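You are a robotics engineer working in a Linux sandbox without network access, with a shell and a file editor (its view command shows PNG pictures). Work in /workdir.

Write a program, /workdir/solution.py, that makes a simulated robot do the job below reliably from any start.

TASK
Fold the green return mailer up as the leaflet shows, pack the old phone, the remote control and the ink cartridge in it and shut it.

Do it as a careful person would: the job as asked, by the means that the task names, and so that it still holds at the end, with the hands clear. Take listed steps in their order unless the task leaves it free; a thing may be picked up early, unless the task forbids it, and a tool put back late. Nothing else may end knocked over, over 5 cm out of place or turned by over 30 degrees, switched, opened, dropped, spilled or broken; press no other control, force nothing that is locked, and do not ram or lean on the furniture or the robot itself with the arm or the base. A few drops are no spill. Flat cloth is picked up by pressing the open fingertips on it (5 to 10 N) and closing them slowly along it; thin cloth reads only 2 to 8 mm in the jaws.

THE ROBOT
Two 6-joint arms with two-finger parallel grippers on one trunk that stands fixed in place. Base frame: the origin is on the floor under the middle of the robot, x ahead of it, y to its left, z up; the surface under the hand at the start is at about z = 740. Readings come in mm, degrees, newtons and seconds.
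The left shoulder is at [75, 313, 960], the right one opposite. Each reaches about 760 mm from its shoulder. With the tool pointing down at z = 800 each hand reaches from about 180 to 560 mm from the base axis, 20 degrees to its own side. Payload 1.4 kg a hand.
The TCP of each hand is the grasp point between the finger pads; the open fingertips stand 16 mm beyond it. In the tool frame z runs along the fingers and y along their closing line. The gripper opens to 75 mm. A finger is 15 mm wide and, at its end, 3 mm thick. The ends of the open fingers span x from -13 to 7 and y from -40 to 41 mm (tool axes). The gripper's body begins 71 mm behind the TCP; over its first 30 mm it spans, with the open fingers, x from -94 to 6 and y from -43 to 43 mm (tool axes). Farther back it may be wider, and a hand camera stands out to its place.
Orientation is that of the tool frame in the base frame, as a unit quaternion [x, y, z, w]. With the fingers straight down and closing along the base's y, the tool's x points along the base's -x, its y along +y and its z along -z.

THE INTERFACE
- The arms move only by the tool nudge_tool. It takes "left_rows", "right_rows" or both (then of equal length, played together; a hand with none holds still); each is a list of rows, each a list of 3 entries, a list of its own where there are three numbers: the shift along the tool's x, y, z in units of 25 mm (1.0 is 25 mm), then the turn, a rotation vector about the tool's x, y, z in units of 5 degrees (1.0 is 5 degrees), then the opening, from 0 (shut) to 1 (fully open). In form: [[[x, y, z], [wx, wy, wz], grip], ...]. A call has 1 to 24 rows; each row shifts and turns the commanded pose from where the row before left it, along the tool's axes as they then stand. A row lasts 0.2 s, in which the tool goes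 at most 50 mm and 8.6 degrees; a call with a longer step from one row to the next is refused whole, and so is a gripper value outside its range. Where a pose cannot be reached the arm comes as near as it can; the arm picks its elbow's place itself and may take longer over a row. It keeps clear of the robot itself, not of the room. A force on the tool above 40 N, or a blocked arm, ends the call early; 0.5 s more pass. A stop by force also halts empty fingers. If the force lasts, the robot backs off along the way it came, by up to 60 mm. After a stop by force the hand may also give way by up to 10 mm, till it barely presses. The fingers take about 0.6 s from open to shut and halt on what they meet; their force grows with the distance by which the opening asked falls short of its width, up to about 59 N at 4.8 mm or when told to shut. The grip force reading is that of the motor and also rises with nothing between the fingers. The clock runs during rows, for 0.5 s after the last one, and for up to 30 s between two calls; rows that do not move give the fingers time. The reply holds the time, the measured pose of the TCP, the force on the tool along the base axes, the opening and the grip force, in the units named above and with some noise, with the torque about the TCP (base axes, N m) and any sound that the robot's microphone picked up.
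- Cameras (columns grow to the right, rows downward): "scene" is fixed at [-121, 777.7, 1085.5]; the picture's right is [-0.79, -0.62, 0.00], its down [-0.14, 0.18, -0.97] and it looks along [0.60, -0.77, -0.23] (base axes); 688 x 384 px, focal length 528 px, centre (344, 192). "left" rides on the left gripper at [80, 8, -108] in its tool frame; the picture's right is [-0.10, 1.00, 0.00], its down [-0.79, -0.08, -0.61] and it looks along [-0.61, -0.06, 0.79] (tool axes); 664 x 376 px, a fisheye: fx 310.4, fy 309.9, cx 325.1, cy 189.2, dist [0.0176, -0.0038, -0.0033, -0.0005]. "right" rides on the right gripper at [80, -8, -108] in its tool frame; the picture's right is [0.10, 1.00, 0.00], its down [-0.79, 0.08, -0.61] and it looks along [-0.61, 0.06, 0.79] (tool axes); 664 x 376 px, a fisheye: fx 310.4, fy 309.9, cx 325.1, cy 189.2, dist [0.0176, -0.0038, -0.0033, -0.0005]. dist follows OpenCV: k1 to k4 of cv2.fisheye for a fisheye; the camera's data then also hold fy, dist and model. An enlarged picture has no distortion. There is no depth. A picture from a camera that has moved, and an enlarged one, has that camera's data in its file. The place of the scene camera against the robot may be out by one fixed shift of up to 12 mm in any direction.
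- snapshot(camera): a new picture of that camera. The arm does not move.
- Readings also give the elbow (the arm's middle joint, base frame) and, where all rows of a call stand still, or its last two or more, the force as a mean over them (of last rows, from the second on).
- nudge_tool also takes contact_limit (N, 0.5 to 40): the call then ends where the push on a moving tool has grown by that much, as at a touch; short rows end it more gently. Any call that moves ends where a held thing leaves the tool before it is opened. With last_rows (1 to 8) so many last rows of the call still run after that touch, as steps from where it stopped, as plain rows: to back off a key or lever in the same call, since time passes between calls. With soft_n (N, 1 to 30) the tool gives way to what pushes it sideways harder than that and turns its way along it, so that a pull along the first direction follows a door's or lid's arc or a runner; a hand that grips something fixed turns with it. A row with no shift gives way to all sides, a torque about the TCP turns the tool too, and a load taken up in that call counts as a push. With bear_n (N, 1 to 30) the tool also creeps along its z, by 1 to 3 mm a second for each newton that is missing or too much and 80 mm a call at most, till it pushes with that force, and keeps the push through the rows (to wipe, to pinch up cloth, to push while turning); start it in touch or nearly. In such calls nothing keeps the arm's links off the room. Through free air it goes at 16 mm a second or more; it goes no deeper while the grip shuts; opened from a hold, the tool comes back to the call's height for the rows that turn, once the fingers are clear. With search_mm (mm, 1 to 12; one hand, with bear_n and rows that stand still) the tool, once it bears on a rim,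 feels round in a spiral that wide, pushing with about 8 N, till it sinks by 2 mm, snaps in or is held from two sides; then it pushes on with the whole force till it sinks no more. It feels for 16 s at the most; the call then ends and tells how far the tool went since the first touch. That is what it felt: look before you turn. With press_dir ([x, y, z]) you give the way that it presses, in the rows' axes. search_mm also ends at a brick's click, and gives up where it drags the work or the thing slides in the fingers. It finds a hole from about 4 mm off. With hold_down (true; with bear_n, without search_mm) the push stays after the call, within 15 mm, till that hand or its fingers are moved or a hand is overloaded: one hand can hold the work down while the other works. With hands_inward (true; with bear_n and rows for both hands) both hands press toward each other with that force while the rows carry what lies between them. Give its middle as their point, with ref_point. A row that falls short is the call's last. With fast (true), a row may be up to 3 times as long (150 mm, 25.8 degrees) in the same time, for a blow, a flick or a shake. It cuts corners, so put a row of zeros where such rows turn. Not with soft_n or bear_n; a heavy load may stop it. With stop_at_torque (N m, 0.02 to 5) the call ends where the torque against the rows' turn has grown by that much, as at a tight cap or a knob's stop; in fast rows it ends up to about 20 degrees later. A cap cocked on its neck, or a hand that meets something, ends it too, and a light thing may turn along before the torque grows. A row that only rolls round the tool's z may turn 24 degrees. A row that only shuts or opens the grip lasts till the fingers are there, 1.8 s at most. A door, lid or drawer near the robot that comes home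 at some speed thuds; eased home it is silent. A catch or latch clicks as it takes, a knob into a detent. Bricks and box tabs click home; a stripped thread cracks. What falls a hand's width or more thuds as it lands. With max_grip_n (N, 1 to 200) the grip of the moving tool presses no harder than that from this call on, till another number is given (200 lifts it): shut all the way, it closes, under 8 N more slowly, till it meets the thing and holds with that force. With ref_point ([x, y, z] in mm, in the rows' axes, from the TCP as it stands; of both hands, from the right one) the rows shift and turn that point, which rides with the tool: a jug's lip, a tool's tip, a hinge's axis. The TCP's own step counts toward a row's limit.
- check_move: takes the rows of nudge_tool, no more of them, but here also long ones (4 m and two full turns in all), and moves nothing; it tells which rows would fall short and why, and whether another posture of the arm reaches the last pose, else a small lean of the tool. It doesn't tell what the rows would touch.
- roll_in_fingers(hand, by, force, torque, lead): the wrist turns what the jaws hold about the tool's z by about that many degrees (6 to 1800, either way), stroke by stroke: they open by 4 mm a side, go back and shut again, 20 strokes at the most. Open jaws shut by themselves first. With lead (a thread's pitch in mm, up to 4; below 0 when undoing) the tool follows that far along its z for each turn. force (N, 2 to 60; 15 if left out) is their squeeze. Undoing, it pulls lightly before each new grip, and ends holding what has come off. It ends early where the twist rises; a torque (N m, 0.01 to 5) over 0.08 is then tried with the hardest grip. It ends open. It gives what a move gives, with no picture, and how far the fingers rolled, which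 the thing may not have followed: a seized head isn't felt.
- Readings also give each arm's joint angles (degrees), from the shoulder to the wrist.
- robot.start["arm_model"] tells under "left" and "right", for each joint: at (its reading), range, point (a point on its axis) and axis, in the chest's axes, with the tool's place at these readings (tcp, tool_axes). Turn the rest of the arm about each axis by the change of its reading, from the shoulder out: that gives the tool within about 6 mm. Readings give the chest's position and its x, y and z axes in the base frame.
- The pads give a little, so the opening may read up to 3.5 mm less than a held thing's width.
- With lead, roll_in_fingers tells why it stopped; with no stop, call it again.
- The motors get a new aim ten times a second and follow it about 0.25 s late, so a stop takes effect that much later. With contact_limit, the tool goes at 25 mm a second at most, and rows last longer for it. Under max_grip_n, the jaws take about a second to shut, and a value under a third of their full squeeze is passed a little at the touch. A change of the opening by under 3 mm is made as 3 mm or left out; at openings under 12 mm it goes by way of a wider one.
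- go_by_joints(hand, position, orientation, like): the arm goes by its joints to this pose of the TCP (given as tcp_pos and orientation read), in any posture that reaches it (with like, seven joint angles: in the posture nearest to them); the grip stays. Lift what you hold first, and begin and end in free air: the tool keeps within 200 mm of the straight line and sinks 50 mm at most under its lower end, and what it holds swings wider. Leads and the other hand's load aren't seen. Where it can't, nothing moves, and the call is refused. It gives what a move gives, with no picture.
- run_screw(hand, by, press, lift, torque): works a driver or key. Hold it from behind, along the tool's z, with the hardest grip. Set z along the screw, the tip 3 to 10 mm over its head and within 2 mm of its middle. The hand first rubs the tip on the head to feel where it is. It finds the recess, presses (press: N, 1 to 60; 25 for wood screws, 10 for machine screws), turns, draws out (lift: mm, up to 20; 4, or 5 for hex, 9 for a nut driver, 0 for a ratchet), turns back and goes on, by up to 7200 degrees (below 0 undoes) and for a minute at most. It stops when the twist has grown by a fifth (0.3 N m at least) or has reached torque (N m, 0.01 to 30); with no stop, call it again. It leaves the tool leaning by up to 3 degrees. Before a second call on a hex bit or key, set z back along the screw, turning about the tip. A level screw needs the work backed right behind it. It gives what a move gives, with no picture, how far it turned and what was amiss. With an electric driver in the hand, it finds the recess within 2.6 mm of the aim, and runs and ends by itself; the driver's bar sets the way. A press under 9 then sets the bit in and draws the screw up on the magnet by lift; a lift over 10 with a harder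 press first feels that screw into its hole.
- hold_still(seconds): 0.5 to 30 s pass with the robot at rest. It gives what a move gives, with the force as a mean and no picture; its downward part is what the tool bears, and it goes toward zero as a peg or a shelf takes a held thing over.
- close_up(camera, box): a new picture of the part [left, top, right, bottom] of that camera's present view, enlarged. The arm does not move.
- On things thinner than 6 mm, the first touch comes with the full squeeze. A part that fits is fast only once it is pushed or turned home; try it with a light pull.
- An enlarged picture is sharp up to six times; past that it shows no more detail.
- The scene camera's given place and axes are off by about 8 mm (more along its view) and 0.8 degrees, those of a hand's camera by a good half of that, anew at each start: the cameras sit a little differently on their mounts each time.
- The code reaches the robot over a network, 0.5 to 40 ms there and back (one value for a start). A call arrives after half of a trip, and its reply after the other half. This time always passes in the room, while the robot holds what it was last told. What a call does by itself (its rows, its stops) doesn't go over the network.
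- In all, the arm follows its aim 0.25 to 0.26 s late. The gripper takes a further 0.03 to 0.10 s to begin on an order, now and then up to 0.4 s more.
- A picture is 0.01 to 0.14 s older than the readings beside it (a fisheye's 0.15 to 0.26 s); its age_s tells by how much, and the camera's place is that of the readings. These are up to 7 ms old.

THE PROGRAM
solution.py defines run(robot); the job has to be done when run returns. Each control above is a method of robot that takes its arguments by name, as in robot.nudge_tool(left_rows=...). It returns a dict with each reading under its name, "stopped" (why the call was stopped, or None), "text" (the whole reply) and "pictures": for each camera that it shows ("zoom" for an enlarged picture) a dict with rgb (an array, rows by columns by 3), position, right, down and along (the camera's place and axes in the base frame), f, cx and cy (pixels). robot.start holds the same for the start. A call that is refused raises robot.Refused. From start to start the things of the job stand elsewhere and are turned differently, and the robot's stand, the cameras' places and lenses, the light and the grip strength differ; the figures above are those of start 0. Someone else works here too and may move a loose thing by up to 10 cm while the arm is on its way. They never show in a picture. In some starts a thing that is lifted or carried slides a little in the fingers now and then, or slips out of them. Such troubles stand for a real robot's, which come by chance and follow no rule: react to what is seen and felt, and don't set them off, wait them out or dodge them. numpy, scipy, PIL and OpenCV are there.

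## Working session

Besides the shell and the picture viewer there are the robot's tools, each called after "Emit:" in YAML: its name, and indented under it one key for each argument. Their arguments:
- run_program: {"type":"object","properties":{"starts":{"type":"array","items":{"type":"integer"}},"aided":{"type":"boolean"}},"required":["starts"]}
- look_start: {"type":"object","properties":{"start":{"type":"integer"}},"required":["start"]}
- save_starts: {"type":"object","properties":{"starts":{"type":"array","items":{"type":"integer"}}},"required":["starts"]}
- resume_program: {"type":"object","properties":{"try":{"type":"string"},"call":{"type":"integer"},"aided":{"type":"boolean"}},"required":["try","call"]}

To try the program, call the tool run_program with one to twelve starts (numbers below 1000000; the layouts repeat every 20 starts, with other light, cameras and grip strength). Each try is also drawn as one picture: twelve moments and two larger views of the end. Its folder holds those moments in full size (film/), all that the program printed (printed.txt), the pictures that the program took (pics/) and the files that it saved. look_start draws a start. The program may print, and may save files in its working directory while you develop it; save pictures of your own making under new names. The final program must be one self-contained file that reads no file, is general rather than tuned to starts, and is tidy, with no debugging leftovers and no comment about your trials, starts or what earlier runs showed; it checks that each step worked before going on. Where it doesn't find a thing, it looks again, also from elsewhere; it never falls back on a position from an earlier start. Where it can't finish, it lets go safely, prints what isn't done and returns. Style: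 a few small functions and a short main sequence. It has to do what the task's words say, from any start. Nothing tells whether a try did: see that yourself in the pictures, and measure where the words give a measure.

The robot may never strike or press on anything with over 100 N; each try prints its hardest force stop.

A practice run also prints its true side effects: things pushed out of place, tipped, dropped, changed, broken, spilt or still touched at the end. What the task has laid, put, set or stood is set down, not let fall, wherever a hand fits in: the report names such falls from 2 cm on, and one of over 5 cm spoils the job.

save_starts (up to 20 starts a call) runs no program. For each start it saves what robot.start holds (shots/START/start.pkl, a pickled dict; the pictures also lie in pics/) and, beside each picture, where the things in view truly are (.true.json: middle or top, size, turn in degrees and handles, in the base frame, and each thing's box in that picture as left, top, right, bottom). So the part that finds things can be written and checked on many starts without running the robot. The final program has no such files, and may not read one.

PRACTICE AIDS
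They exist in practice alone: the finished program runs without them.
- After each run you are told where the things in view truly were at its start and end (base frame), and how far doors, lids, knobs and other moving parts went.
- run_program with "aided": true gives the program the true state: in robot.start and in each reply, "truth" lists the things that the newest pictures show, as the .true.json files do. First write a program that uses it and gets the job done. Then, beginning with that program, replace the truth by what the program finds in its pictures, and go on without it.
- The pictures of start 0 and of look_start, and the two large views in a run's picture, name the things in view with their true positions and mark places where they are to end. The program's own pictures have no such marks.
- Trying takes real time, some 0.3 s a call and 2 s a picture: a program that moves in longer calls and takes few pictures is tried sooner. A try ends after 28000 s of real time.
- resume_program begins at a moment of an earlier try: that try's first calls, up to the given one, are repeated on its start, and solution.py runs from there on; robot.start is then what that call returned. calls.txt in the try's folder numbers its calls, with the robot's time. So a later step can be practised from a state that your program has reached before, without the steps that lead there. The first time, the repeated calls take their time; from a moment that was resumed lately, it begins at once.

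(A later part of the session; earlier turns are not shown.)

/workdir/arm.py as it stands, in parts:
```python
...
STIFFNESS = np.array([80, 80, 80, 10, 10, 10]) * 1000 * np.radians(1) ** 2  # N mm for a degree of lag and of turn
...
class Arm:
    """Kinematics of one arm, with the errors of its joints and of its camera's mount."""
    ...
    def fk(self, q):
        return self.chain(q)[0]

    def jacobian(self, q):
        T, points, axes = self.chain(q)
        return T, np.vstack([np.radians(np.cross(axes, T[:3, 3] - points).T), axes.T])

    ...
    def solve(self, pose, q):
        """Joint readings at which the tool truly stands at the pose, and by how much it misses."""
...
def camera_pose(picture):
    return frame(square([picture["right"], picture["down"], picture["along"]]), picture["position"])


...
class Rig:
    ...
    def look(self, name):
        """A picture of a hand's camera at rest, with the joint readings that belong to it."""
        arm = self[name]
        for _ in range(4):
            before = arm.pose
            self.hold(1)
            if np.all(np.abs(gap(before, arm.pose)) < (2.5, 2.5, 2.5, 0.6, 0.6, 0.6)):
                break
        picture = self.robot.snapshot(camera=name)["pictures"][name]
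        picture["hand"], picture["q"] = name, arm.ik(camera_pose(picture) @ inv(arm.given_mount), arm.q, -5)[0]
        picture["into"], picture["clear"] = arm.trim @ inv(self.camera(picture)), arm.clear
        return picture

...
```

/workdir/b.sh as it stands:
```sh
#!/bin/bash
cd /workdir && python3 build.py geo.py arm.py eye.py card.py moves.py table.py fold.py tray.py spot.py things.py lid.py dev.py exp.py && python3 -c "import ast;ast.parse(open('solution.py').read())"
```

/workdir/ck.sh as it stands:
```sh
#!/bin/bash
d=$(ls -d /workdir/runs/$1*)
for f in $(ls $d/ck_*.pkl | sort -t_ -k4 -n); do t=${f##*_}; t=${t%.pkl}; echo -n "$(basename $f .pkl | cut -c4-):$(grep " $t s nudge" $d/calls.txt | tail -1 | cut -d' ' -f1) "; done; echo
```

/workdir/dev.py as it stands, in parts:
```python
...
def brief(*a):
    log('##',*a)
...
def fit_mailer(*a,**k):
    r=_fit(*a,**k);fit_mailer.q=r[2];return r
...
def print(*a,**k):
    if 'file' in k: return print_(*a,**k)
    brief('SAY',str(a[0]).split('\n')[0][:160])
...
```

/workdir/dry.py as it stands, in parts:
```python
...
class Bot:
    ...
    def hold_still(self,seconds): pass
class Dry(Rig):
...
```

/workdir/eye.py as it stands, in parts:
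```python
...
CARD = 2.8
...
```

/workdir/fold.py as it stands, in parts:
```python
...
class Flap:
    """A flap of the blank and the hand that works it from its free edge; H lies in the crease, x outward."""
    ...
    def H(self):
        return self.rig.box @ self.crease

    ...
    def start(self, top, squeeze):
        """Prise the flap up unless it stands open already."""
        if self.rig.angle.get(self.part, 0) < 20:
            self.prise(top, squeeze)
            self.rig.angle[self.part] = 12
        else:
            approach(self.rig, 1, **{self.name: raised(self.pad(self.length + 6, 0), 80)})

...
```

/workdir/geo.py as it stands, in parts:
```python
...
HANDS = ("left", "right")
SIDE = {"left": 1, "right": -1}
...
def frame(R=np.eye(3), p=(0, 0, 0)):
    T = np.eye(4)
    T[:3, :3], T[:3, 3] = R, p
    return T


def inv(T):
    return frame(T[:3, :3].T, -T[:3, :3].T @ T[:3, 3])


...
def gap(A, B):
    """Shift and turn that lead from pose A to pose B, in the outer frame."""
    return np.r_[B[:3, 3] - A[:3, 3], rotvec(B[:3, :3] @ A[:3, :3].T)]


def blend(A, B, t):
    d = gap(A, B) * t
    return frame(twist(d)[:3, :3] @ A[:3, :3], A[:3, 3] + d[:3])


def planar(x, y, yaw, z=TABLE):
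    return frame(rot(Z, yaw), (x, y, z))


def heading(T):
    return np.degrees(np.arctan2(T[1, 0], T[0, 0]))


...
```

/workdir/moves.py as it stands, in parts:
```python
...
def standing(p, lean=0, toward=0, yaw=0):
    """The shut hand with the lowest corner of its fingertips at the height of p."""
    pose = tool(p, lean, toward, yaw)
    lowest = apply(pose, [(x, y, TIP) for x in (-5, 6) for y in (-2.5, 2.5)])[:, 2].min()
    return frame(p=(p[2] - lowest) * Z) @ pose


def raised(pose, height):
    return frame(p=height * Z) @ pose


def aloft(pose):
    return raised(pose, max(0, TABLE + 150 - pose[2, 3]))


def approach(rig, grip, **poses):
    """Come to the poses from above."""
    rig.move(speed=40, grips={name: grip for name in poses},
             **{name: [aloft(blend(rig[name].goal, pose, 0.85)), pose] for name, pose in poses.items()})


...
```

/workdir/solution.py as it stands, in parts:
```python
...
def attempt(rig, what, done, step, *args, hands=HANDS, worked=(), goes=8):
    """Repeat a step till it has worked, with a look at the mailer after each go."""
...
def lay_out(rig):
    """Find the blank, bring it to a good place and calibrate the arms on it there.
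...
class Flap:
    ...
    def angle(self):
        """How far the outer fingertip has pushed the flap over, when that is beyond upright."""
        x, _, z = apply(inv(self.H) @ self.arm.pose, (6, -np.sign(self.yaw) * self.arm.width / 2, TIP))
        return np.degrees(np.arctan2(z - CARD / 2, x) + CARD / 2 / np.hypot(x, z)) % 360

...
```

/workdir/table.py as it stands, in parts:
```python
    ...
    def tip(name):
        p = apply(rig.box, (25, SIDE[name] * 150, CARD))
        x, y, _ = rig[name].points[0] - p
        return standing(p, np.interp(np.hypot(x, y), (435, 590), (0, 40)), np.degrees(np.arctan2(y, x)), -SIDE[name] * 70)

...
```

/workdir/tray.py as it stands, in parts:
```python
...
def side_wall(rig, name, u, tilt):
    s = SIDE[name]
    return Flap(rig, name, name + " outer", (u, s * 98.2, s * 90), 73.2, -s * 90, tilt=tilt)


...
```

```bash
cd /workdir && ls runs/117_start265 | head; grep -a -n "" runs/117_start265/calls.txt | sed -n 700,703p | cut -c1-200; cat > t30.py <<'E'
from dry import *
np.set_printoptions(precision=0,suppress=True,linewidth=200)
for h in HANDS:
  print(Arm(S,h).range.T)
  for x,y in ((350,-30),(370,-30),(370,0),(370,-80),(385,-30)):
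    r=Dry(planar(x,y,0));f=side_wall(r,h,10,35);a=r[h]
    q,m=a.solve(f.tip(1.4,8,0,-5),a.aim);T,J=a.jacobian(q)
    push=f.H[:3,:3]@(22*np.array([-0.1,-0.1*SIDE[h],-1]));e=np.r_[push,np.radians(np.cross(T[:3,:3]@np.array([6,0,-66]),push))]@J/STIFFNESS
    print(h,x,y,q,round(m,1),e)
E
python3 t30.py
```

```text
calls.txt
film
film.png
pics
printed.txt
solution.py
700:700 669.0 s nudge_tool
701:701 669.0 s check_move
702:702 670.6 s nudge_tool
703:703 670.6 s check_move
[[-148.  -88.    2.  -88.    2. -118.]
 [ 173.  118.  175.   88.  178.  118.]]
left 350 -30 [ 45.  29. 127.  -2. 114.  39.] 0.0 [ 0.  5.  2.  2. -1.  1.]
left 370 -30 [ 43.  31. 124.  -2. 113.  37.] 0.0 [ 0.  5.  2.  3. -1.  1.]
left 370 0 [ 39.  28. 129.  -6. 111.  33.] 0.0 [ 0.  5.  2.  3. -1.  1.]
left 370 -80 [ 48.  36. 113.   6. 115.  42.] 0.0 [-0.  6.  3.  2. -1.  1.]
left 385 -30 [ 41.  32. 121.  -1. 112.  35.] 0.0 [ 0.  5.  3.  3. -1.  1.]
[[-148.  -88.    2.  -88.    2. -118.]
 [ 173.  118.  175.   88.  178.  118.]]
right 350 -30 [ 37.  23. 138. -11. 110.  31.] 0.0 [ 0.  4.  2.  3. -1.  1.]
right 370 -30 [ 34.  25. 135. -10. 109.  29.] 0.0 [ 0.  4.  2.  3. -1.  1.]
right 370 0 [ 39.  28. 130.  -6. 111.  33.] 0.0 [ 0.  5.  2.  3. -1.  1.]
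right 370 -80 [ 26.  22. 141. -15. 105.  22.] 0.0 [ 0.  4.  2.  4. -1.  1.]
right 385 -30 [ 33.  27. 131.  -9. 108.  28.] 0.0 [ 0.  5.  2.  3. -1.  1.]
```

View /workdir/runs/117_start272/film.png

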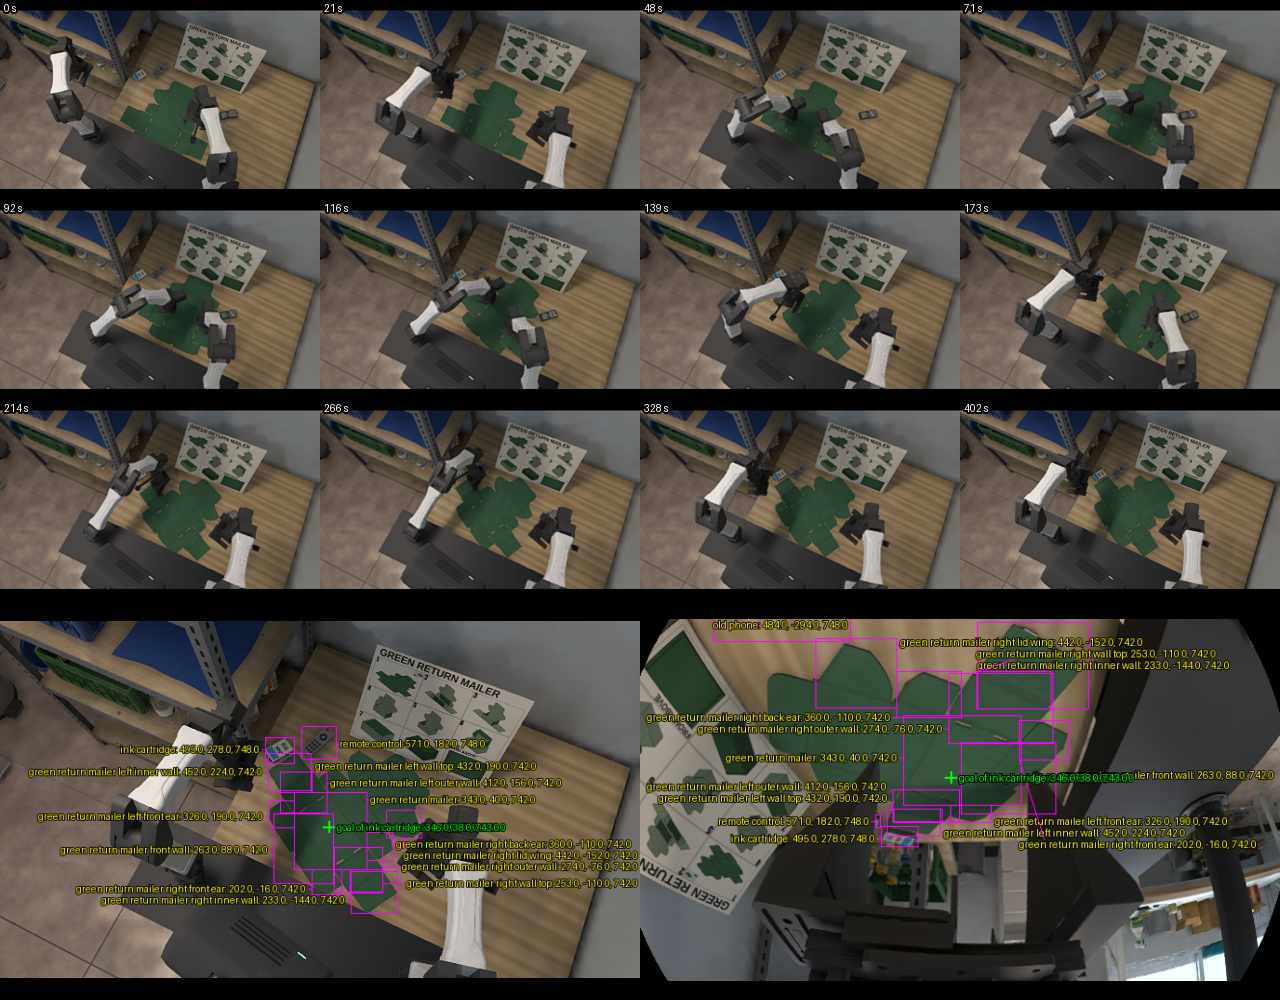

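```bash
cd /workdir && cp solution.py final_v2.py && cat > exp.py <<'E'
def trial(rig):
    if rig.place is None: lay_out(rig)
    attempt(rig, "folding the front wall", lambda: rig.angle.get("front",0)>72, front_wall, worked=["front"],goes=2)
E
./b.sh; for r in 115_start192 104_start152 092_start132; do grep -a "^##" runs/$r/log.txt | head -12 | cut -c1-120; echo; done
```

```text
## survey n8 [250 9 -1] off [0.9 2.5 0.5] max 2.3 rms 0.79 tips 0.8
## plan [328. -32.] [336. -16.] -24 edge 336
## 66 place_blank<lay_out [320 -28 0] e1.3,-0.5,0.0 q0.98 
## 92 place_blank<lay_out [330 -15 -19] e1.4,-0.1,-0.5 q0.98 
## 116 place_blank<lay_out [332 -15 -23] e0.4,-0.1,0.0 q0.98 
## survey n15 [331 -15 -22] off [0.2 2.9 0.8] max 5.0 rms 1.33 tips 1.6
## 270 crease_flaps [336 -20 -20] e0.4,-1.1,-0.0 q0.98 F=80/80
## 298 place_blank<crease_flaps [324 -27 -2] e0.1,0.2,-0.8 q0.98 
## 363 crease_flaps [324 -29 -2] e1.1,-1.8,-0.3 q0.98 lbe=90/91
## 429 crease_flaps [324 -28 -2] e-0.3,-1.8,0.2 q0.98 rbe=88/88
## 484 crease_flaps [322 -28 -1] e0.7,-1.3,0.2 q0.98 
## 536 crease_flaps [320 -26 -2] e0.2,0.2,0.2 q0.98 

## survey n8 [336 -14 -24] off [3.2 2.9 0. ] max 3.3 rms 0.78 tips 0.9
## plan [336. -48.] [336.  -8.] -24 edge 340
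## 253 place_blank<lay_out [334 -46 -4] e0.8,-1.4,-0.0 q0.98 
## 278 place_blank<lay_out [338 -49 1] e0.3,-1.9,1.0 q0.98 
## survey n15 [335 -48 1] off [1.5 2.4 1. ] max 4.6 rms 1.27 tips 1.7
## 437 crease_flaps [334 -48 1] e1.0,0.0,-0.5 q0.98 F=83/82
## 502 crease_flaps [333 -50 1] e-0.5,-1.0,-0.5 q0.98 lbe=88/88
## ! prise<start ['stopped in row 3 (right hand): the force on the tool passed its limit at 40 N (the reading']
## SAY folding the right back ear: a move was cut short: stopped in row 3 (right hand): the force on the tool passed its
## 524 crease_flaps [333 -49 1] e-0.0,-0.5,-0.5 q0.98 rbe=-0/0
## 584 crease_flaps [332 -48 1] e-0.0,0.1,-0.5 q0.98 rbe=90/88
## 639 crease_flaps [330 -48 2] e-0.0,-0.4,-0.5 q0.98 

## survey n8 [336 -15 -23] off [3.5 3.1 0.8] max 2.3 rms 0.88 tips 1.0
## plan [336. -40.] [336.  -8.] -24 edge 340
## 249 place_blank<lay_out [336 -40 -2] e-0.3,-1.6,-0.3 q0.98 
## survey n15 [333 -39 -3] off [0.6 3.  0.5] max 4.9 rms 1.37 tips 1.0
## ! squeeze<prise ['right hand out of reach, approached as far as the arm can: row 3 (row 3: the arm would mee']
## SAY folding the front wall: a move was cut short: ["row 3 (row 3: the arm would meet the robot's body; short by 3.0 m
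## 329 crease_flaps [334 -34 -3] e1.5,5.0,0.0 q0.96 F=8/0
## 412 crease_flaps [334 -37 -3] e1.0,2.0,0.0 q0.98 F=82/83
## 475 crease_flaps [333 -38 -3] e0.5,0.0,0.0 q0.98 lbe=89/89
## 535 crease_flaps [334 -38 -3] e1.0,0.0,0.0 q0.98 rbe=90/90
## 588 crease_flaps [332 -37 -2] e1.0,1.0,-0.5 q0.98 
## 641 crease_flaps [329 -38 -3] e0.5,0.0,0.0 q0.98 
```

Emit:
run_program:
  starts: [272]
  aided: true

```text
start 272: the program ran to its end; ended at 290 s after 360 calls; force stops 0; side effects: none; picture: runs/118_start272/film.png
truly, at the start (base frame, mm): green return mailer middle [249.0, 7.0, 741.0], turned -91.0 degrees; old phone middle [491.0, -282.0, 748.0], turned 36.0 degrees; green return mailer inside top [253.0, 7.0, 743.0], turned -91.0 degrees; remote control middle [571.0, 182.0, 748.0], turned -111.0 degrees; ink cartridge middle [495.0, 278.0, 748.0], turned 58.0 degrees; green return mailer right back ear middle [338.0, -114.0, 741.0], turned to 0.0 degrees (shut 90.0, open 0.0); green return mailer right outer wall middle [246.0, -128.0, 741.0], turned to -0.0 degrees (shut 90.0, open 0.0); green return mailer right wall top middle [245.0, -167.0, 741.0], turned to 0.0 degrees (shut 90.0, open 0.0); green return mailer right inner wall middle [245.0, -207.0, 741.0], turned to 0.0 degrees (shut 90.0, open 0.0); green return mailer right lid wing middle [430.0, -110.0, 741.0], turned to 0.0 degrees (shut 90.0, open 0.0); green return mailer back wall middle [342.0, 6.0, 741.0], turned to -0.0 degrees (shut 90.0, open 0.0); green return mailer right front ear middle [155.0, -111.0, 741.0], turned to -0.0 degrees (shut 90.0, open 0.0); green return mailer lid middle [433.0, 4.0, 741.0], turned to -0.0 degrees (shut 90.0, open 0.0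); green return mailer front wall middle [156.0, 9.0, 741.0], turned to -0.0 degrees (shut 90.0, open 0.0); green return mailer tuck flap middle [521.0, 3.0, 741.0], turned to -0.0 degrees (shut 90.0, open 0.0); green return mailer left back ear middle [342.0, 126.0, 741.0], turned to 0.0 degrees (shut 90.0, open 0.0)
truly, at the end (base frame, mm): green return mailer middle [344.0, -28.0, 742.0], turned -109.0 degrees; old phone middle [485.0, -292.0, 748.0], turned 47.0 degrees; green return mailer inside top [348.0, -29.0, 743.0], turned -109.0 degrees; remote control middle [571.0, 182.0, 748.0], turned -111.0 degrees; ink cartridge middle [495.0, 278.0, 748.0], turned 58.0 degrees; green return mailer left front ear middle [322.0, 106.0, 776.0], turned to 0.0 degrees (shut 90.0, open 0.0); green return mailer right inner wall middle [275.0, -231.0, 742.0], turned to -0.1 degrees (shut 90.0, open 0.0); green return mailer right wall top middle [288.0, -193.0, 742.0], turned to 0.2 degrees (shut 90.0, open 0.0); green return mailer left inner wall middle [413.0, 175.0, 742.0], turned to -0.0 degrees (shut 90.0, open 0.0); green return mailer right front ear middle [245.0, -121.0, 776.0], turned to 0.0 degrees (shut 90.0, open 0.0); green return mailer right outer wall middle [301.0, -156.0, 741.0], turned to -0.0 degrees (shut 90.0, open 0.0); green return mailer left wall top middle [400.0, 138.0, 742.0], turned to 1.2 degrees (shut 90.0, open 0.0); green return mailer right back ear middle [392.0, -171.0, 742.0], turned to 0.2 degrees (shut 90.0, open 0.0); green return mailer left outer wall middle [387.0, 100.0, 741.0], turned to -0.0 degrees (shut 90.0, open 0.0); green return mailer right lid wing middle [482.0, -195.0, 742.0], turned to 0.3 degrees (shut 90.0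, open 0.0); green return mailer front wall middle [283.0, -7.0, 777.0], turned to 78.0 degrees (shut 90.0, open 0.0)
truly, parts that move: green return mailer right back ear turns from 90 (shut) to 0 (open) degrees: 0 at the start, 0 to 0.2 on the way, 0.2 at the end; green return mailer right outer wall turns from 90 (shut) to 0 (open) degrees: -0 at the start, -0 to 0.3 on the way, -0 at the end; green return mailer right wall top turns from 90 (shut) to 0 (open) degrees: 0 at the start, 0 to 0.4 on the way, 0.2 at the end; green return mailer right inner wall turns from 90 (shut) to 0 (open) degrees: 0 at the start, -0.1 to 0 on the way, -0.1 at the end; green return mailer right lid wing turns from 90 (shut) to 0 (open) degrees: 0 at the start, 0 to 0.3 on the way, 0.3 at the end; green return mailer back wall turns from 90 (shut) to 0 (open) degrees: -0 at the start, -0 to 0.1 on the way, -0 at the end; green return mailer right front ear turns from 90 (shut) to 0 (open) degrees: -0 at the start, -0 to -0 on the way, 0 at the end; green return mailer lid turns from 90 (shut) to 0 (open) degrees: -0 at the start, -0 to 0.2 on the way, 0.2 at the end
```

```bash
cd /workdir && grep -a "^##" runs/118_start272/log.txt | cut -c1-130; grep -a -n "press\|set_down\|prise\|start<" runs/118_start272/log.txt | sed -n '/^[0-9]*:1[6-9][0-9]/p' | cut -c1-140 | head -20; cat runs/117_start272/calls.txt | awk '{print $2,$4}' | grep -n snapshot | awk -F: '{printf "%s:%s ", $1,$2}' | sed 's/ snapshot//g'; ls runs/117_start272/pics | sed -n 20,34p | tr '\n' ' '
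```

```text
## survey n8 [250 10 0] off [0.9 2.7 0.6] max 2.0 rms 0.79 tips 0.9
## plan [332. -64.] [336. -16.] -24 edge 336
## 63 place_blank<lay_out [321 -56 0] e0.4,-2.4,0.4 q0.98 
## 86 place_blank<lay_out [332 -63 0] e0.8,-1.6,-0.1 q0.98 
## 112 place_blank<lay_out [334 -22 -18] e1.3,-0.6,0.4 q0.98 
## 136 place_blank<lay_out [334 -16 -23] e0.3,-0.1,0.4 q0.98 
## survey n15 [333 -14 -23] off [0.7 4.5 1.2] max 4.9 rms 1.29 tips 1.0
## 289  [346 -24 -18] e0.8,-1.3,0.0 q0.98 F=78/78
## END {'rbe': 0, 'ro': 0, 'rt': 0, 'ri': 0, 'rw': 0, 'B': 0, 'rfe': 0, 'Lid': 0, 'F': 78, 'Tuck': 0, 'lbe': 1, 'lo': 0, 'li': 0, 
9:6.6 14:11.1 19:13.8 24:16.6 30:21.1 35:25.5 40:28.3 45:31.1 83:64.6 85:65.4 121:87.3 123:88.0 159:111.5 161:112.2 197:134.1 199:134.8 201:135.8 206:140.2 211:143.2 216:147.2 221:151.4 226:155.5 231:161.5 236:165.2 243:168.9 248:173.3 253:176.3 258:179.3 263:183.3 268:189.3 273:193.0 306:222.4 308:223.2 349:253.4 351:254.2 390:282.3 392:283.0 424:305.9 426:306.7 458:329.9 460:330.6 492:353.8 494:354.5 526:377.3 528:378.1 560:401.1 562:401.8 045_right.png 050_right.json 050_right.png 093_left.json 093_left.png 096_right.json 096_right.png 136_left.json 136_left.png 138_right.json 138_right.png 178_left.json 178_left.png 180_right.json 180_right.png 
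```

```bash
cd /workdir && cat > t31.py <<'E'
from dry import *
import json,os,sys
run=sys.argv[1]
fs=sorted(glob.glob('runs/%s/pics/*.png'%run),key=lambda f:int(os.path.basename(f).split('_')[0]))
def load(f):
    p=json.load(open(f[:-4]+'.json'));p['rgb']=cv2.imread(f)[...,::-1].copy();p['into']=inv(camera_pose(p));p['clear']=None;return p
box=planar(250,7,0)
for a,b in zip(fs,fs[1:]):
    na,nb=[int(os.path.basename(f).split('_')[0]) for f in (a,b)]
    if 'left' in a[-9:] and 'right' in b[-10:] and nb-na<=3 and na>60:
        box,_,q=fit_mailer([load(a),load(b)],box,{},anywhere=True);print(na,box[:2,3].round(),round(heading(box)),round(q,2))
E
python3 t31.py 117_start272; sed -n '/^1[89][0-9] \|^2[0-3][0-9] /p' runs/118_start272/log.txt | grep -v "tour\|look" | cut -c1-130 | head -32
```

```text
93 [316. -62.] -4 0.93
136 [326. -68.] -4 0.93
178 [329. -28.] -22 0.93
219 [331. -27.] -27 0.93
337 [332. -24.] -27 0.93
383 [340.  22.] -30 0.93
426 [336.  20.] -30 0.92
461 [336.  22.] -30 0.92
497 [336.  26.] -31 0.92
532 [338.  29.] -31 0.92
567 [338.  30.] -31 0.92
602 [338.  31.] -31 0.92
204 mark<survey L[-109 223 218] o[0 -1 1] w75.0 R[85 -234 220] o[-1 1 1] w74.5 
206 approach<press L[29 162 42] o[-6 2 -3] w0.0 
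207 set_down<press L[32 160 9] o[-3 0 -1] w0.0 
208 settle<set_down L[33 161 9] o[-1 1 -1] w0.0 R[85 -234 220] o[-1 1 0] w74.5 
209 settle<set_down L[34 158 10] o[-1 -2 0] w0.0 
210 settle<set_down L[37 161 10] o[2 1 0] w0.0 
211 set_down<press L[38 161 5] o[3 1 2] w0.0 
212 set_down<press L[38 161 4] o[3 1 0] w0.0 
214 set_down<press L[38 162 0] o[2 2 -4] w0.0 f[-4 0 21] 
216 approach<prise R[-99 31 68] o[0 -3 -3] w74.5 
218 prise<start R[-99 32 6] o[-1 -2 -1] w74.5 
219 settle<prise L[37 162 0] o[2 2 -4] w0.0 f[-4 0 20] R[-99 33 5] o[-1 -1 -2] w74.5 
220 settle<prise R[-97 34 6] o[1 0 -1] w74.5 
221 settle<prise R[-99 35 6] o[-1 1 -1] w74.5 
222 settle<prise R[-97 35 8] o[1 1 1] w74.5 
223 settle<prise R[-99 35 7] o[-1 1 0] w74.5 
224 settle<prise R[-98 34 6] o[1 0 0] w74.5 
225 prise<start R[-98 34 3] o[0 0 3] w74.5 
227 prise<start R[-99 34 2] o[-1 0 1] w74.2 f[0 -2 20] 
228 squeeze<prise R[-98 34 2] o[0 0 1] w64.7 f[-1 -2 20] 
229 prise<start R[-98 34 2] o[-1 0 1] w64.7 f[-1 1 19] 
236 squeeze<prise R[-98 34 2] o[-1 0 1] w64.4 f[-1 -1 19] 
237 prise<start R[-97 34 5] o[-1 0 1] w64.4 f[-6 -5 16] F=4
```

```bash
cd /workdir && ./ck.sh 118_start272; cat > exp.py <<'E'
def margin(rig,flap):
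    arm=flap.arm
    for d in range(0,130,10):
        pose=frame(p=rig.box[:3,1]*d)@raised(flap.tip(4,CARD,3,37),6)
        q=arm.solve(pose,arm.aim)[0];a,b=arm.sent,arm.fk(q)
        up=aloft(blend(a,b,0.85))
        rows=[[(g[:3]/25).tolist(),(g[3:]/5).tolist(),1.0] for g in (gap(np.eye(4),inv(a)@up),gap(np.eye(4),inv(up)@b))]
        t=rig.robot.check_move(**{flap.name+'_rows':rows})['text']
        if 'other arm' in t: return d
    return 999
def trial(rig):
    flap=Flap(rig,'right','front',(-56.5,28,180),73.2,-90,lean=4)
    for u,v,lean,yaw in ((35,160,35,0),(35,190,35,0),(35,220,30,0),(35,160,35,-40),(35,160,35,40),(45,165,40,-80),(35,190,25,-80)):
        try:
            approach(rig,0,left=raised(rig.box@standing((u,v,CARD),lean,90,yaw),10))
            brief(u,v,lean,yaw,margin(rig,flap),rig['left'].q.round())
        except Failed as e: brief(u,v,lean,yaw,str(e)[:80])
E
./b.sh
```

```text
s1_38.0:49 t2_63.7:84 t3_86.6:123 t4_112.8:164 t5_137.0:205 s6_203.5:285 t7_290.4:360 
```

Emit:
resume_program:
  try: "118_start272"
  call: 285
  aided: true

```text
start 272: the program ran to its end; ended at 226 s after 59 calls; force stops 0; side effects: none; picture: runs/119_start272/film.png
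truly, at the start (base frame, mm): green return mailer middle [249.0, 7.0, 741.0], turned -91.0 degrees; old phone middle [491.0, -282.0, 748.0], turned 36.0 degrees; green return mailer inside top [253.0, 7.0, 743.0], turned -91.0 degrees; remote control middle [571.0, 182.0, 748.0], turned -111.0 degrees; ink cartridge middle [495.0, 278.0, 748.0], turned 58.0 degrees; green return mailer right back ear middle [338.0, -114.0, 741.0], turned to 0.0 degrees (shut 90.0, open 0.0); green return mailer right outer wall middle [246.0, -128.0, 741.0], turned to -0.0 degrees (shut 90.0, open 0.0); green return mailer right wall top middle [245.0, -167.0, 741.0], turned to 0.0 degrees (shut 90.0, open 0.0); green return mailer right inner wall middle [245.0, -207.0, 741.0], turned to 0.0 degrees (shut 90.0, open 0.0); green return mailer right lid wing middle [430.0, -110.0, 741.0], turned to 0.0 degrees (shut 90.0, open 0.0); green return mailer back wall middle [342.0, 6.0, 741.0], turned to -0.0 degrees (shut 90.0, open 0.0); green return mailer right front ear middle [155.0, -111.0, 741.0], turned to -0.0 degrees (shut 90.0, open 0.0); green return mailer lid middle [433.0, 4.0, 741.0], turned to -0.0 degrees (shut 90.0, open 0.0); green return mailer front wall middle [156.0, 9.0, 741.0], turned to -0.0 degrees (shut 90.0, open 0.0); green return mailer tuck flap middle [521.0, 3.0, 741.0], turned to -0.0 degrees (shut 90.0, open 0.0); green return mailer left back ear middle [342.0, 126.0, 741.0], turned to 0.0 degrees (shut 90.0, open 0.0)
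truly, at the end (base frame, mm): green return mailer middle [332.0, -19.0, 742.0], turned -114.0 degrees; old phone middle [485.0, -291.0, 748.0], turned 47.0 degrees; green return mailer inside top [335.0, -20.0, 743.0], turned -114.0 degrees; remote control middle [571.0, 182.0, 748.0], turned -111.0 degrees; ink cartridge middle [495.0, 278.0, 748.0], turned 58.0 degrees; green return mailer left inner wall middle [417.0, 178.0, 742.0], turned to -0.0 degrees (shut 90.0, open 0.0); green return mailer left wall top middle [402.0, 142.0, 742.0], turned to 0.3 degrees (shut 90.0, open 0.0); green return mailer left outer wall middle [386.0, 105.0, 741.0], turned to -0.0 degrees (shut 90.0, open 0.0); green return mailer left back ear middle [464.0, 55.0, 742.0], turned to 0.1 degrees (shut 90.0, open 0.0); green return mailer left front ear middle [296.0, 128.0, 742.0], turned to 0.0 degrees (shut 90.0, open 0.0); green return mailer left lid wing middle [546.0, 12.0, 742.0], turned to 0.1 degrees (shut 90.0, open 0.0); green return mailer back wall middle [417.0, -56.0, 742.0], turned to 0.0 degrees (shut 90.0, open 0.0); green return mailer front wall middle [247.0, 19.0, 742.0], turned to 0.1 degrees (shut 90.0, open 0.0); green return mailer right inner wall middle [246.0, -215.0, 742.0], turned to -0.0 degrees (shut 90.0, open 0.0); green return mailer lid middle [501.0, -92.0, 742.0], turned to 0.0 degrees (shut 90.0, open 0.0); green return mailer right wall top middle [262.0, -179.0, 742.0], turned to 0.3 degrees (shut 90.0, open 0.0)
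truly, parts that move: green return mailer right back ear turns from 90 (shut) to 0 (open) degrees: 0 at the start, 0 to 0.1 on the way, 0.1 at the end; green return mailer right outer wall turns from 90 (shut) to 0 (open) degrees: -0 at the start, -0 to -0 on the way, -0 at the end; green return mailer right wall top turns from 90 (shut) to 0 (open) degrees: 0 at the start, 0 to 0.4 on the way, 0.3 at the end; green return mailer right inner wall turns from 90 (shut) to 0 (open) degrees: 0 at the start, 0 to 0 on the way, -0 at the end; green return mailer right lid wing turns from 90 (shut) to 0 (open) degrees: 0 at the start, 0 to 0.2 on the way, 0.2 at the end; green return mailer back wall turns from 90 (shut) to 0 (open) degrees: -0 at the start, -0 to -0 on the way, 0 at the end; green return mailer right front ear turns from 90 (shut) to 0 (open) degrees: -0 at the start, -0 to -0 on the way, 0 at the end; green return mailer lid turns from 90 (shut) to 0 (open) degrees: -0 at the start, -0 to -0 on the way, 0 at the end
```

```bash
cd /workdir && grep -a "^##" runs/119*/log.txt | cut -c1-160
```

```text
## 35 160 35 0 40 [ 14.  59.  74.  55.  57. -13.]
## 35 190 35 0 60 [ 10.  61.  70.  59.  57. -17.]
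## 35 220 30 0 70 [  8.  61.  68.  61.  62. -18.]
## 35 160 35 -40 30 [ 17.  53.  80.  52.  56. -49.]
## 35 160 35 40 60 [11. 60. 75. 54. 57. 23.]
## 45 165 40 -80 60 [ 16.  50.  85.  52.  52. -90.]
## 35 190 25 -80 60 [ 18.  45.  91.  48.  66. -87.]
## END {'rbe': 0, 'ro': 0, 'rt': 0, 'ri': 0, 'rw': 0, 'B': 0, 'rfe': 0, 'Lid': 0, 'F': 0, 'Tuck': 0, 'lbe': 0, 'lo': 0, 'li': 0, 'lt': 0, 'lw': 0, 'lfe': 0}
```

```bash
cd /workdir && cat > exp.py <<'E'
def margin(rig,flap,z):
    arm=flap.arm
    for d in range(-30,130,10):
        pose=frame(p=rig.box[:3,1]*d)@raised(flap.tip(4,CARD,3,37),z)
        q=arm.solve(pose,arm.aim)[0];a,b=arm.sent,arm.fk(q)
        up=aloft(blend(a,b,0.85))
        rows=[[(g[:3]/25).tolist(),(g[3:]/5).tolist(),1.0] for g in (gap(np.eye(4),inv(a)@up),gap(np.eye(4),inv(up)@b))]
        t=rig.robot.check_move(**{flap.name+'_rows':rows})['text']
        if 'other arm' in t: return d
    return 999
def trial(rig):
    flap=Flap(rig,'right','front',(-56.5,28,180),73.2,-90,lean=4)
    for u,v,lean,yaw in ((35,160,35,0),(35,190,35,0),(35,220,35,0),(35,160,35,40),(35,195,35,40),(35,195,42,40),(45,165,40,-80),(35,195,40,-80)):
        try:
            approach(rig,0,left=raised(rig.box@standing((u,v,CARD),lean,90,yaw),10))
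            brief(u,v,lean,yaw,[margin(rig,flap,z) for z in (6,70,110)],rig['left'].q.round())
        except Failed as e: brief(u,v,lean,yaw,str(e)[:80])
E
./b.sh
```

```text
(no output)
```

Emit:
resume_program:
  try: "118_start272"
  call: 285
  aided: true

```text
start 272: the program ran to its end; ended at 229 s after 226 calls; force stops 0; side effects: none; picture: runs/120_start272/film.png
truly, at the start (base frame, mm): green return mailer middle [249.0, 7.0, 741.0], turned -91.0 degrees; old phone middle [491.0, -282.0, 748.0], turned 36.0 degrees; green return mailer inside top [253.0, 7.0, 743.0], turned -91.0 degrees; remote control middle [571.0, 182.0, 748.0], turned -111.0 degrees; ink cartridge middle [495.0, 278.0, 748.0], turned 58.0 degrees; green return mailer right back ear middle [338.0, -114.0, 741.0], turned to 0.0 degrees (shut 90.0, open 0.0); green return mailer right outer wall middle [246.0, -128.0, 741.0], turned to -0.0 degrees (shut 90.0, open 0.0); green return mailer right wall top middle [245.0, -167.0, 741.0], turned to 0.0 degrees (shut 90.0, open 0.0); green return mailer right inner wall middle [245.0, -207.0, 741.0], turned to 0.0 degrees (shut 90.0, open 0.0); green return mailer right lid wing middle [430.0, -110.0, 741.0], turned to 0.0 degrees (shut 90.0, open 0.0); green return mailer back wall middle [342.0, 6.0, 741.0], turned to -0.0 degrees (shut 90.0, open 0.0); green return mailer right front ear middle [155.0, -111.0, 741.0], turned to -0.0 degrees (shut 90.0, open 0.0); green return mailer lid middle [433.0, 4.0, 741.0], turned to -0.0 degrees (shut 90.0, open 0.0); green return mailer front wall middle [156.0, 9.0, 741.0], turned to -0.0 degrees (shut 90.0, open 0.0); green return mailer tuck flap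 middle [521.0, 3.0, 741.0], turned to -0.0 degrees (shut 90.0, open 0.0); green return mailer left back ear middle [342.0, 126.0, 741.0], turned to 0.0 degrees (shut 90.0, open 0.0)
truly, at the end (base frame, mm): green return mailer middle [332.0, -19.0, 742.0], turned -114.0 degrees; old phone middle [485.0, -291.0, 748.0], turned 47.0 degrees; green return mailer inside top [335.0, -20.0, 743.0], turned -114.0 degrees; remote control middle [575.0, 181.0, 748.0], turned -111.0 degrees; ink cartridge middle [495.0, 278.0, 748.0], turned 58.0 degrees; green return mailer left inner wall middle [417.0, 178.0, 742.0], turned to -0.0 degrees (shut 90.0, open 0.0); green return mailer left wall top middle [402.0, 142.0, 742.0], turned to 0.3 degrees (shut 90.0, open 0.0); green return mailer left outer wall middle [386.0, 105.0, 741.0], turned to -0.0 degrees (shut 90.0, open 0.0); green return mailer left back ear middle [464.0, 55.0, 742.0], turned to 0.1 degrees (shut 90.0, open 0.0); green return mailer left front ear middle [296.0, 128.0, 742.0], turned to 0.0 degrees (shut 90.0, open 0.0); green return mailer left lid wing middle [546.0, 12.0, 742.0], turned to 0.1 degrees (shut 90.0, open 0.0); green return mailer back wall middle [417.0, -56.0, 742.0], turned to 0.0 degrees (shut 90.0, open 0.0); green return mailer front wall middle [247.0, 19.0, 742.0], turned to 0.1 degrees (shut 90.0, open 0.0); green return mailer right inner wall middle [246.0, -215.0, 742.0], turned to -0.0 degrees (shut 90.0, open 0.0); green return mailer right wall top middle [262.0, -179.0, 742.0], turned to 0.3 degrees (shut 90.0, open 0.0); green return mailer lid middle [501.0, -92.0, 742.0], turned to 0.0 degrees (shut 90.0, open 0.0)
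truly, parts that move: green return mailer right back ear turns from 90 (shut) to 0 (open) degrees: 0 at the start, 0 to 0.1 on the way, 0.1 at the end; green return mailer right outer wall turns from 90 (shut) to 0 (open) degrees: -0 at the start, -0 to -0 on the way, -0 at the end; green return mailer right wall top turns from 90 (shut) to 0 (open) degrees: 0 at the start, 0 to 0.3 on the way, 0.3 at the end; green return mailer right inner wall turns from 90 (shut) to 0 (open) degrees: 0 at the start, 0 to 0 on the way, -0 at the end; green return mailer right lid wing turns from 90 (shut) to 0 (open) degrees: 0 at the start, 0 to 0.2 on the way, 0.2 at the end; green return mailer back wall turns from 90 (shut) to 0 (open) degrees: -0 at the start, -0 to -0 on the way, 0 at the end; green return mailer right front ear turns from 90 (shut) to 0 (open) degrees: -0 at the start, -0 to -0 on the way, 0 at the end; green return mailer lid turns from 90 (shut) to 0 (open) degrees: -0 at the start, -0 to -0 on the way, 0 at the end
```

```bash
cd /workdir && grep -a "^##" runs/120*/log.txt | grep -v END | cut -c1-160
```

```text
## 35 160 35 0 [40, 30, 10] [ 14.  59.  74.  54.  57. -13.]
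## 35 190 35 0 [60, 50, 20] [ 11.  61.  69.  59.  57. -17.]
## 35 220 35 0 [80, 60, 30] [  7.  63.  65.  64.  58. -21.]
## 35 160 35 40 [50, 40, 20] [11. 60. 76. 54. 57. 24.]
## 35 195 35 40 [80, 70, 30] [ 7. 63. 70. 59. 57. 19.]
## 35 195 42 40 [80, 50, 40] [ 5. 67. 65. 65. 52. 15.]
## 45 165 40 -80 [50, 40, 20] [ 16.  50.  85.  53.  51. -90.]
## 35 195 40 -80 [80, 70, 40] [ 11.  51.  85.  56.  52. -96.]
```

```bash
cd /workdir && awk '$2>842 && $2<851' runs/116_start235/calls.txt; cat > solution.py <<'E'
import numpy as np
from scipy.spatial.transform import Rotation as R
def show(r):
    print(np.round(r['right_tcp_pos']),R.from_quat(r['right_orientation']).as_euler('zyx',degrees=True).round(1),r['right_joint angles'],r['right_gripper_width'],[l[:300] for l in r['text'].split('\n') if 'reach' in l or 'stopped' in l])
def run(robot):
    show(robot.start);w=robot.start['left_gripper_width']
    show(robot.nudge_tool(right_rows=[[[0,0,0],[0,0,0],32/75]]*3))
    show(robot.nudge_tool(right_rows=[[[0,0,0],[0,0,0],32/75]]*3))
    show(robot.nudge_tool(right_rows=[[[0,0,-0.6],[0,0,0],32/75]]*6))
    show(robot.hold_still(seconds=1))
E
```

```text
891 843.3 s nudge_tool
892 843.3 s check_move
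893 844.4 s nudge_tool
894 845.4 s nudge_tool
895 847.6 s nudge_tool
896 848.5 s nudge_tool
897 849.8 s nudge_tool
898 849.9 s check_move
```

Emit:
resume_program:
  try: "116_start235"
  call: 894

```text
start 235: the program ran to its end; ended at 852 s after 4 calls; force stops 0; side effects: return box left side is still touched; return box left inner is still touched; return box front is still touched; picture: runs/121_start235/film.png
truly, at the start (base frame, mm): green return mailer middle [414.0, -30.0, 741.0], turned -116.0 degrees; old phone middle [620.0, -393.0, 748.0], turned -48.0 degrees; green return mailer inside top [418.0, -32.0, 743.0], turned -116.0 degrees; remote control middle [630.0, 152.0, 748.0], turned 88.0 degrees; ink cartridge middle [626.0, 258.0, 748.0], turned 100.0 degrees; green return mailer right wall top middle [337.0, -187.0, 741.0], turned to 0.0 degrees (shut 90.0, open 0.0); green return mailer right inner wall middle [319.0, -222.0, 741.0], turned to 0.0 degrees (shut 90.0, open 0.0); green return mailer right outer wall middle [355.0, -151.0, 741.0], turned to -0.0 degrees (shut 90.0, open 0.0); green return mailer right back ear middle [443.0, -179.0, 741.0], turned to 0.0 degrees (shut 90.0, open 0.0); green return mailer right front ear middle [279.0, -97.0, 741.0], turned to -0.0 degrees (shut 90.0, open 0.0); green return mailer right lid wing middle [529.0, -214.0, 741.0], turned to 0.0 degrees (shut 90.0, open 0.0); green return mailer back wall middle [498.0, -72.0, 741.0], turned to -0.0 degrees (shut 90.0, open 0.0); green return mailer front wall middle [331.0, 11.0, 741.0], turned to -0.0 degrees (shut 90.0, open 0.0); green return mailer lid middle [580.0, -112.0, 741.0], turned to -0.0 degrees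 (shut 90.0, open 0.0); green return mailer left back ear middle [550.0, 37.0, 741.0], turned to 0.0 degrees (shut 90.0, open 0.0); green return mailer left outer wall middle [474.0, 91.0, 741.0], turned to -0.0 degrees (shut 90.0, open 0.0)
truly, at the end (base frame, mm): green return mailer middle [376.0, 3.0, 741.0], turned -95.0 degrees; old phone middle [620.0, -393.0, 748.0], turned -48.0 degrees; green return mailer inside top [380.0, 3.0, 743.0], turned -95.0 degrees; remote control middle [630.0, 160.0, 748.0], turned 80.0 degrees; ink cartridge middle [626.0, 258.0, 748.0], turned 100.0 degrees; green return mailer left inner wall middle [384.0, 95.0, 778.0], turned to 86.7 degrees (shut 90.0, open 0.0); green return mailer left outer wall middle [384.0, 101.0, 778.0], turned to 90.0 degrees (shut 90.0, open 0.0); green return mailer right front ear middle [336.0, -89.0, 777.0], turned to 89.5 degrees (shut 90.0, open 0.0); green return mailer left back ear middle [416.0, 95.0, 777.0], turned to 89.6 degrees (shut 90.0, open 0.0); green return mailer left front ear middle [352.0, 101.0, 777.0], turned to 89.6 degrees (shut 90.0, open 0.0); green return mailer left wall top middle [384.0, 98.0, 814.0], turned to 93.7 degrees (shut 90.0, open 0.0); green return mailer right outer wall middle [368.0, -95.0, 778.0], turned to 89.6 degrees (shut 90.0, open 0.0); green return mailer right inner wall middle [368.0, -88.0, 779.0], turned to 90.4 degrees (shut 90.0, open 0.0); green return mailer right wall top middle [368.0, -92.0, 815.0], turned to 89.1 degrees (shut 90.0, open 0.0); green return mailer right back ear middle [400.0, -94.0, 777.0], turned to 89.5 degrees (shut 90.0, open 0.0); green return mailer left lid wing middle [443.0, 112.0, 869.0], turned to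 1.1 degrees (shut 90.0, open 0.0)
truly, parts that move: green return mailer right wall top turns from 90 (shut) to 0 (open) degrees: 0 at the start, -0.5 to 90.9 on the way, 89.1 at the end; green return mailer right inner wall turns from 90 (shut) to 0 (open) degrees: 0 at the start, -0.1 to 138.5 on the way, 90.4 at the end; green return mailer right outer wall turns from 90 (shut) to 0 (open) degrees: -0 at the start, -0.1 to 90.4 on the way, 89.6 at the end; green return mailer right back ear turns from 90 (shut) to 0 (open) degrees: 0 at the start, -0.1 to 152.8 on the way, 89.5 at the end; green return mailer right front ear turns from 90 (shut) to 0 (open) degrees: -0 at the start, -5.6 to 150.2 on the way, 89.5 at the end; green return mailer right lid wing turns from 90 (shut) to 0 (open) degrees: 0 at the start, 0 to 0.8 on the way, 0.6 at the end; green return mailer back wall turns from 90 (shut) to 0 (open) degrees: -0 at the start, -0.1 to 88.5 on the way, 88.5 at the end; green return mailer front wall turns from 90 (shut) to 0 (open) degrees: -0 at the start, -0 to 137.8 on the way, 89.2 at the end
[365. -82. 771.] [-177.2   35.8 -179.2] [41.3, 26.1, 0.0, 130.6, -5.5, 112.2, 38.5] 14.5 []
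[366. -80. 773.] [-177.5   36.2 -178.8] [41.5, 25.8, 0.0, 130.4, -5.5, 112.2, 38.5] 32.5 ["right hand out of reach, approached as far as the arm can: row 1 (row 1: the arm can't take that pose from this posture; short by 0.0 mm and 4.0 degrees)"]
[366. -80. 773.] [-177.5   36.2 -178.8] [41.5, 25.8, 0.0, 130.4, -5.5, 112.2, 38.5] 32.5 []
[330. -90. 800.] [-177.3   37.6 -177.5] [44.7, 14.8, 0.0, 139.0, -3.8, 113.9, 41.7] 32.5 ["right hand out of reach, approached as far as the arm can: row 5 (row 5: the arm would meet the robot's body; short by 15.0 mm and 0.0 degrees)"]
[330. -90. 800.] [-177.1   37.5 -177.7] [44.7, 14.7, 0.0, 139.0, -3.7, 114.0, 41.9] 32.5 []
```

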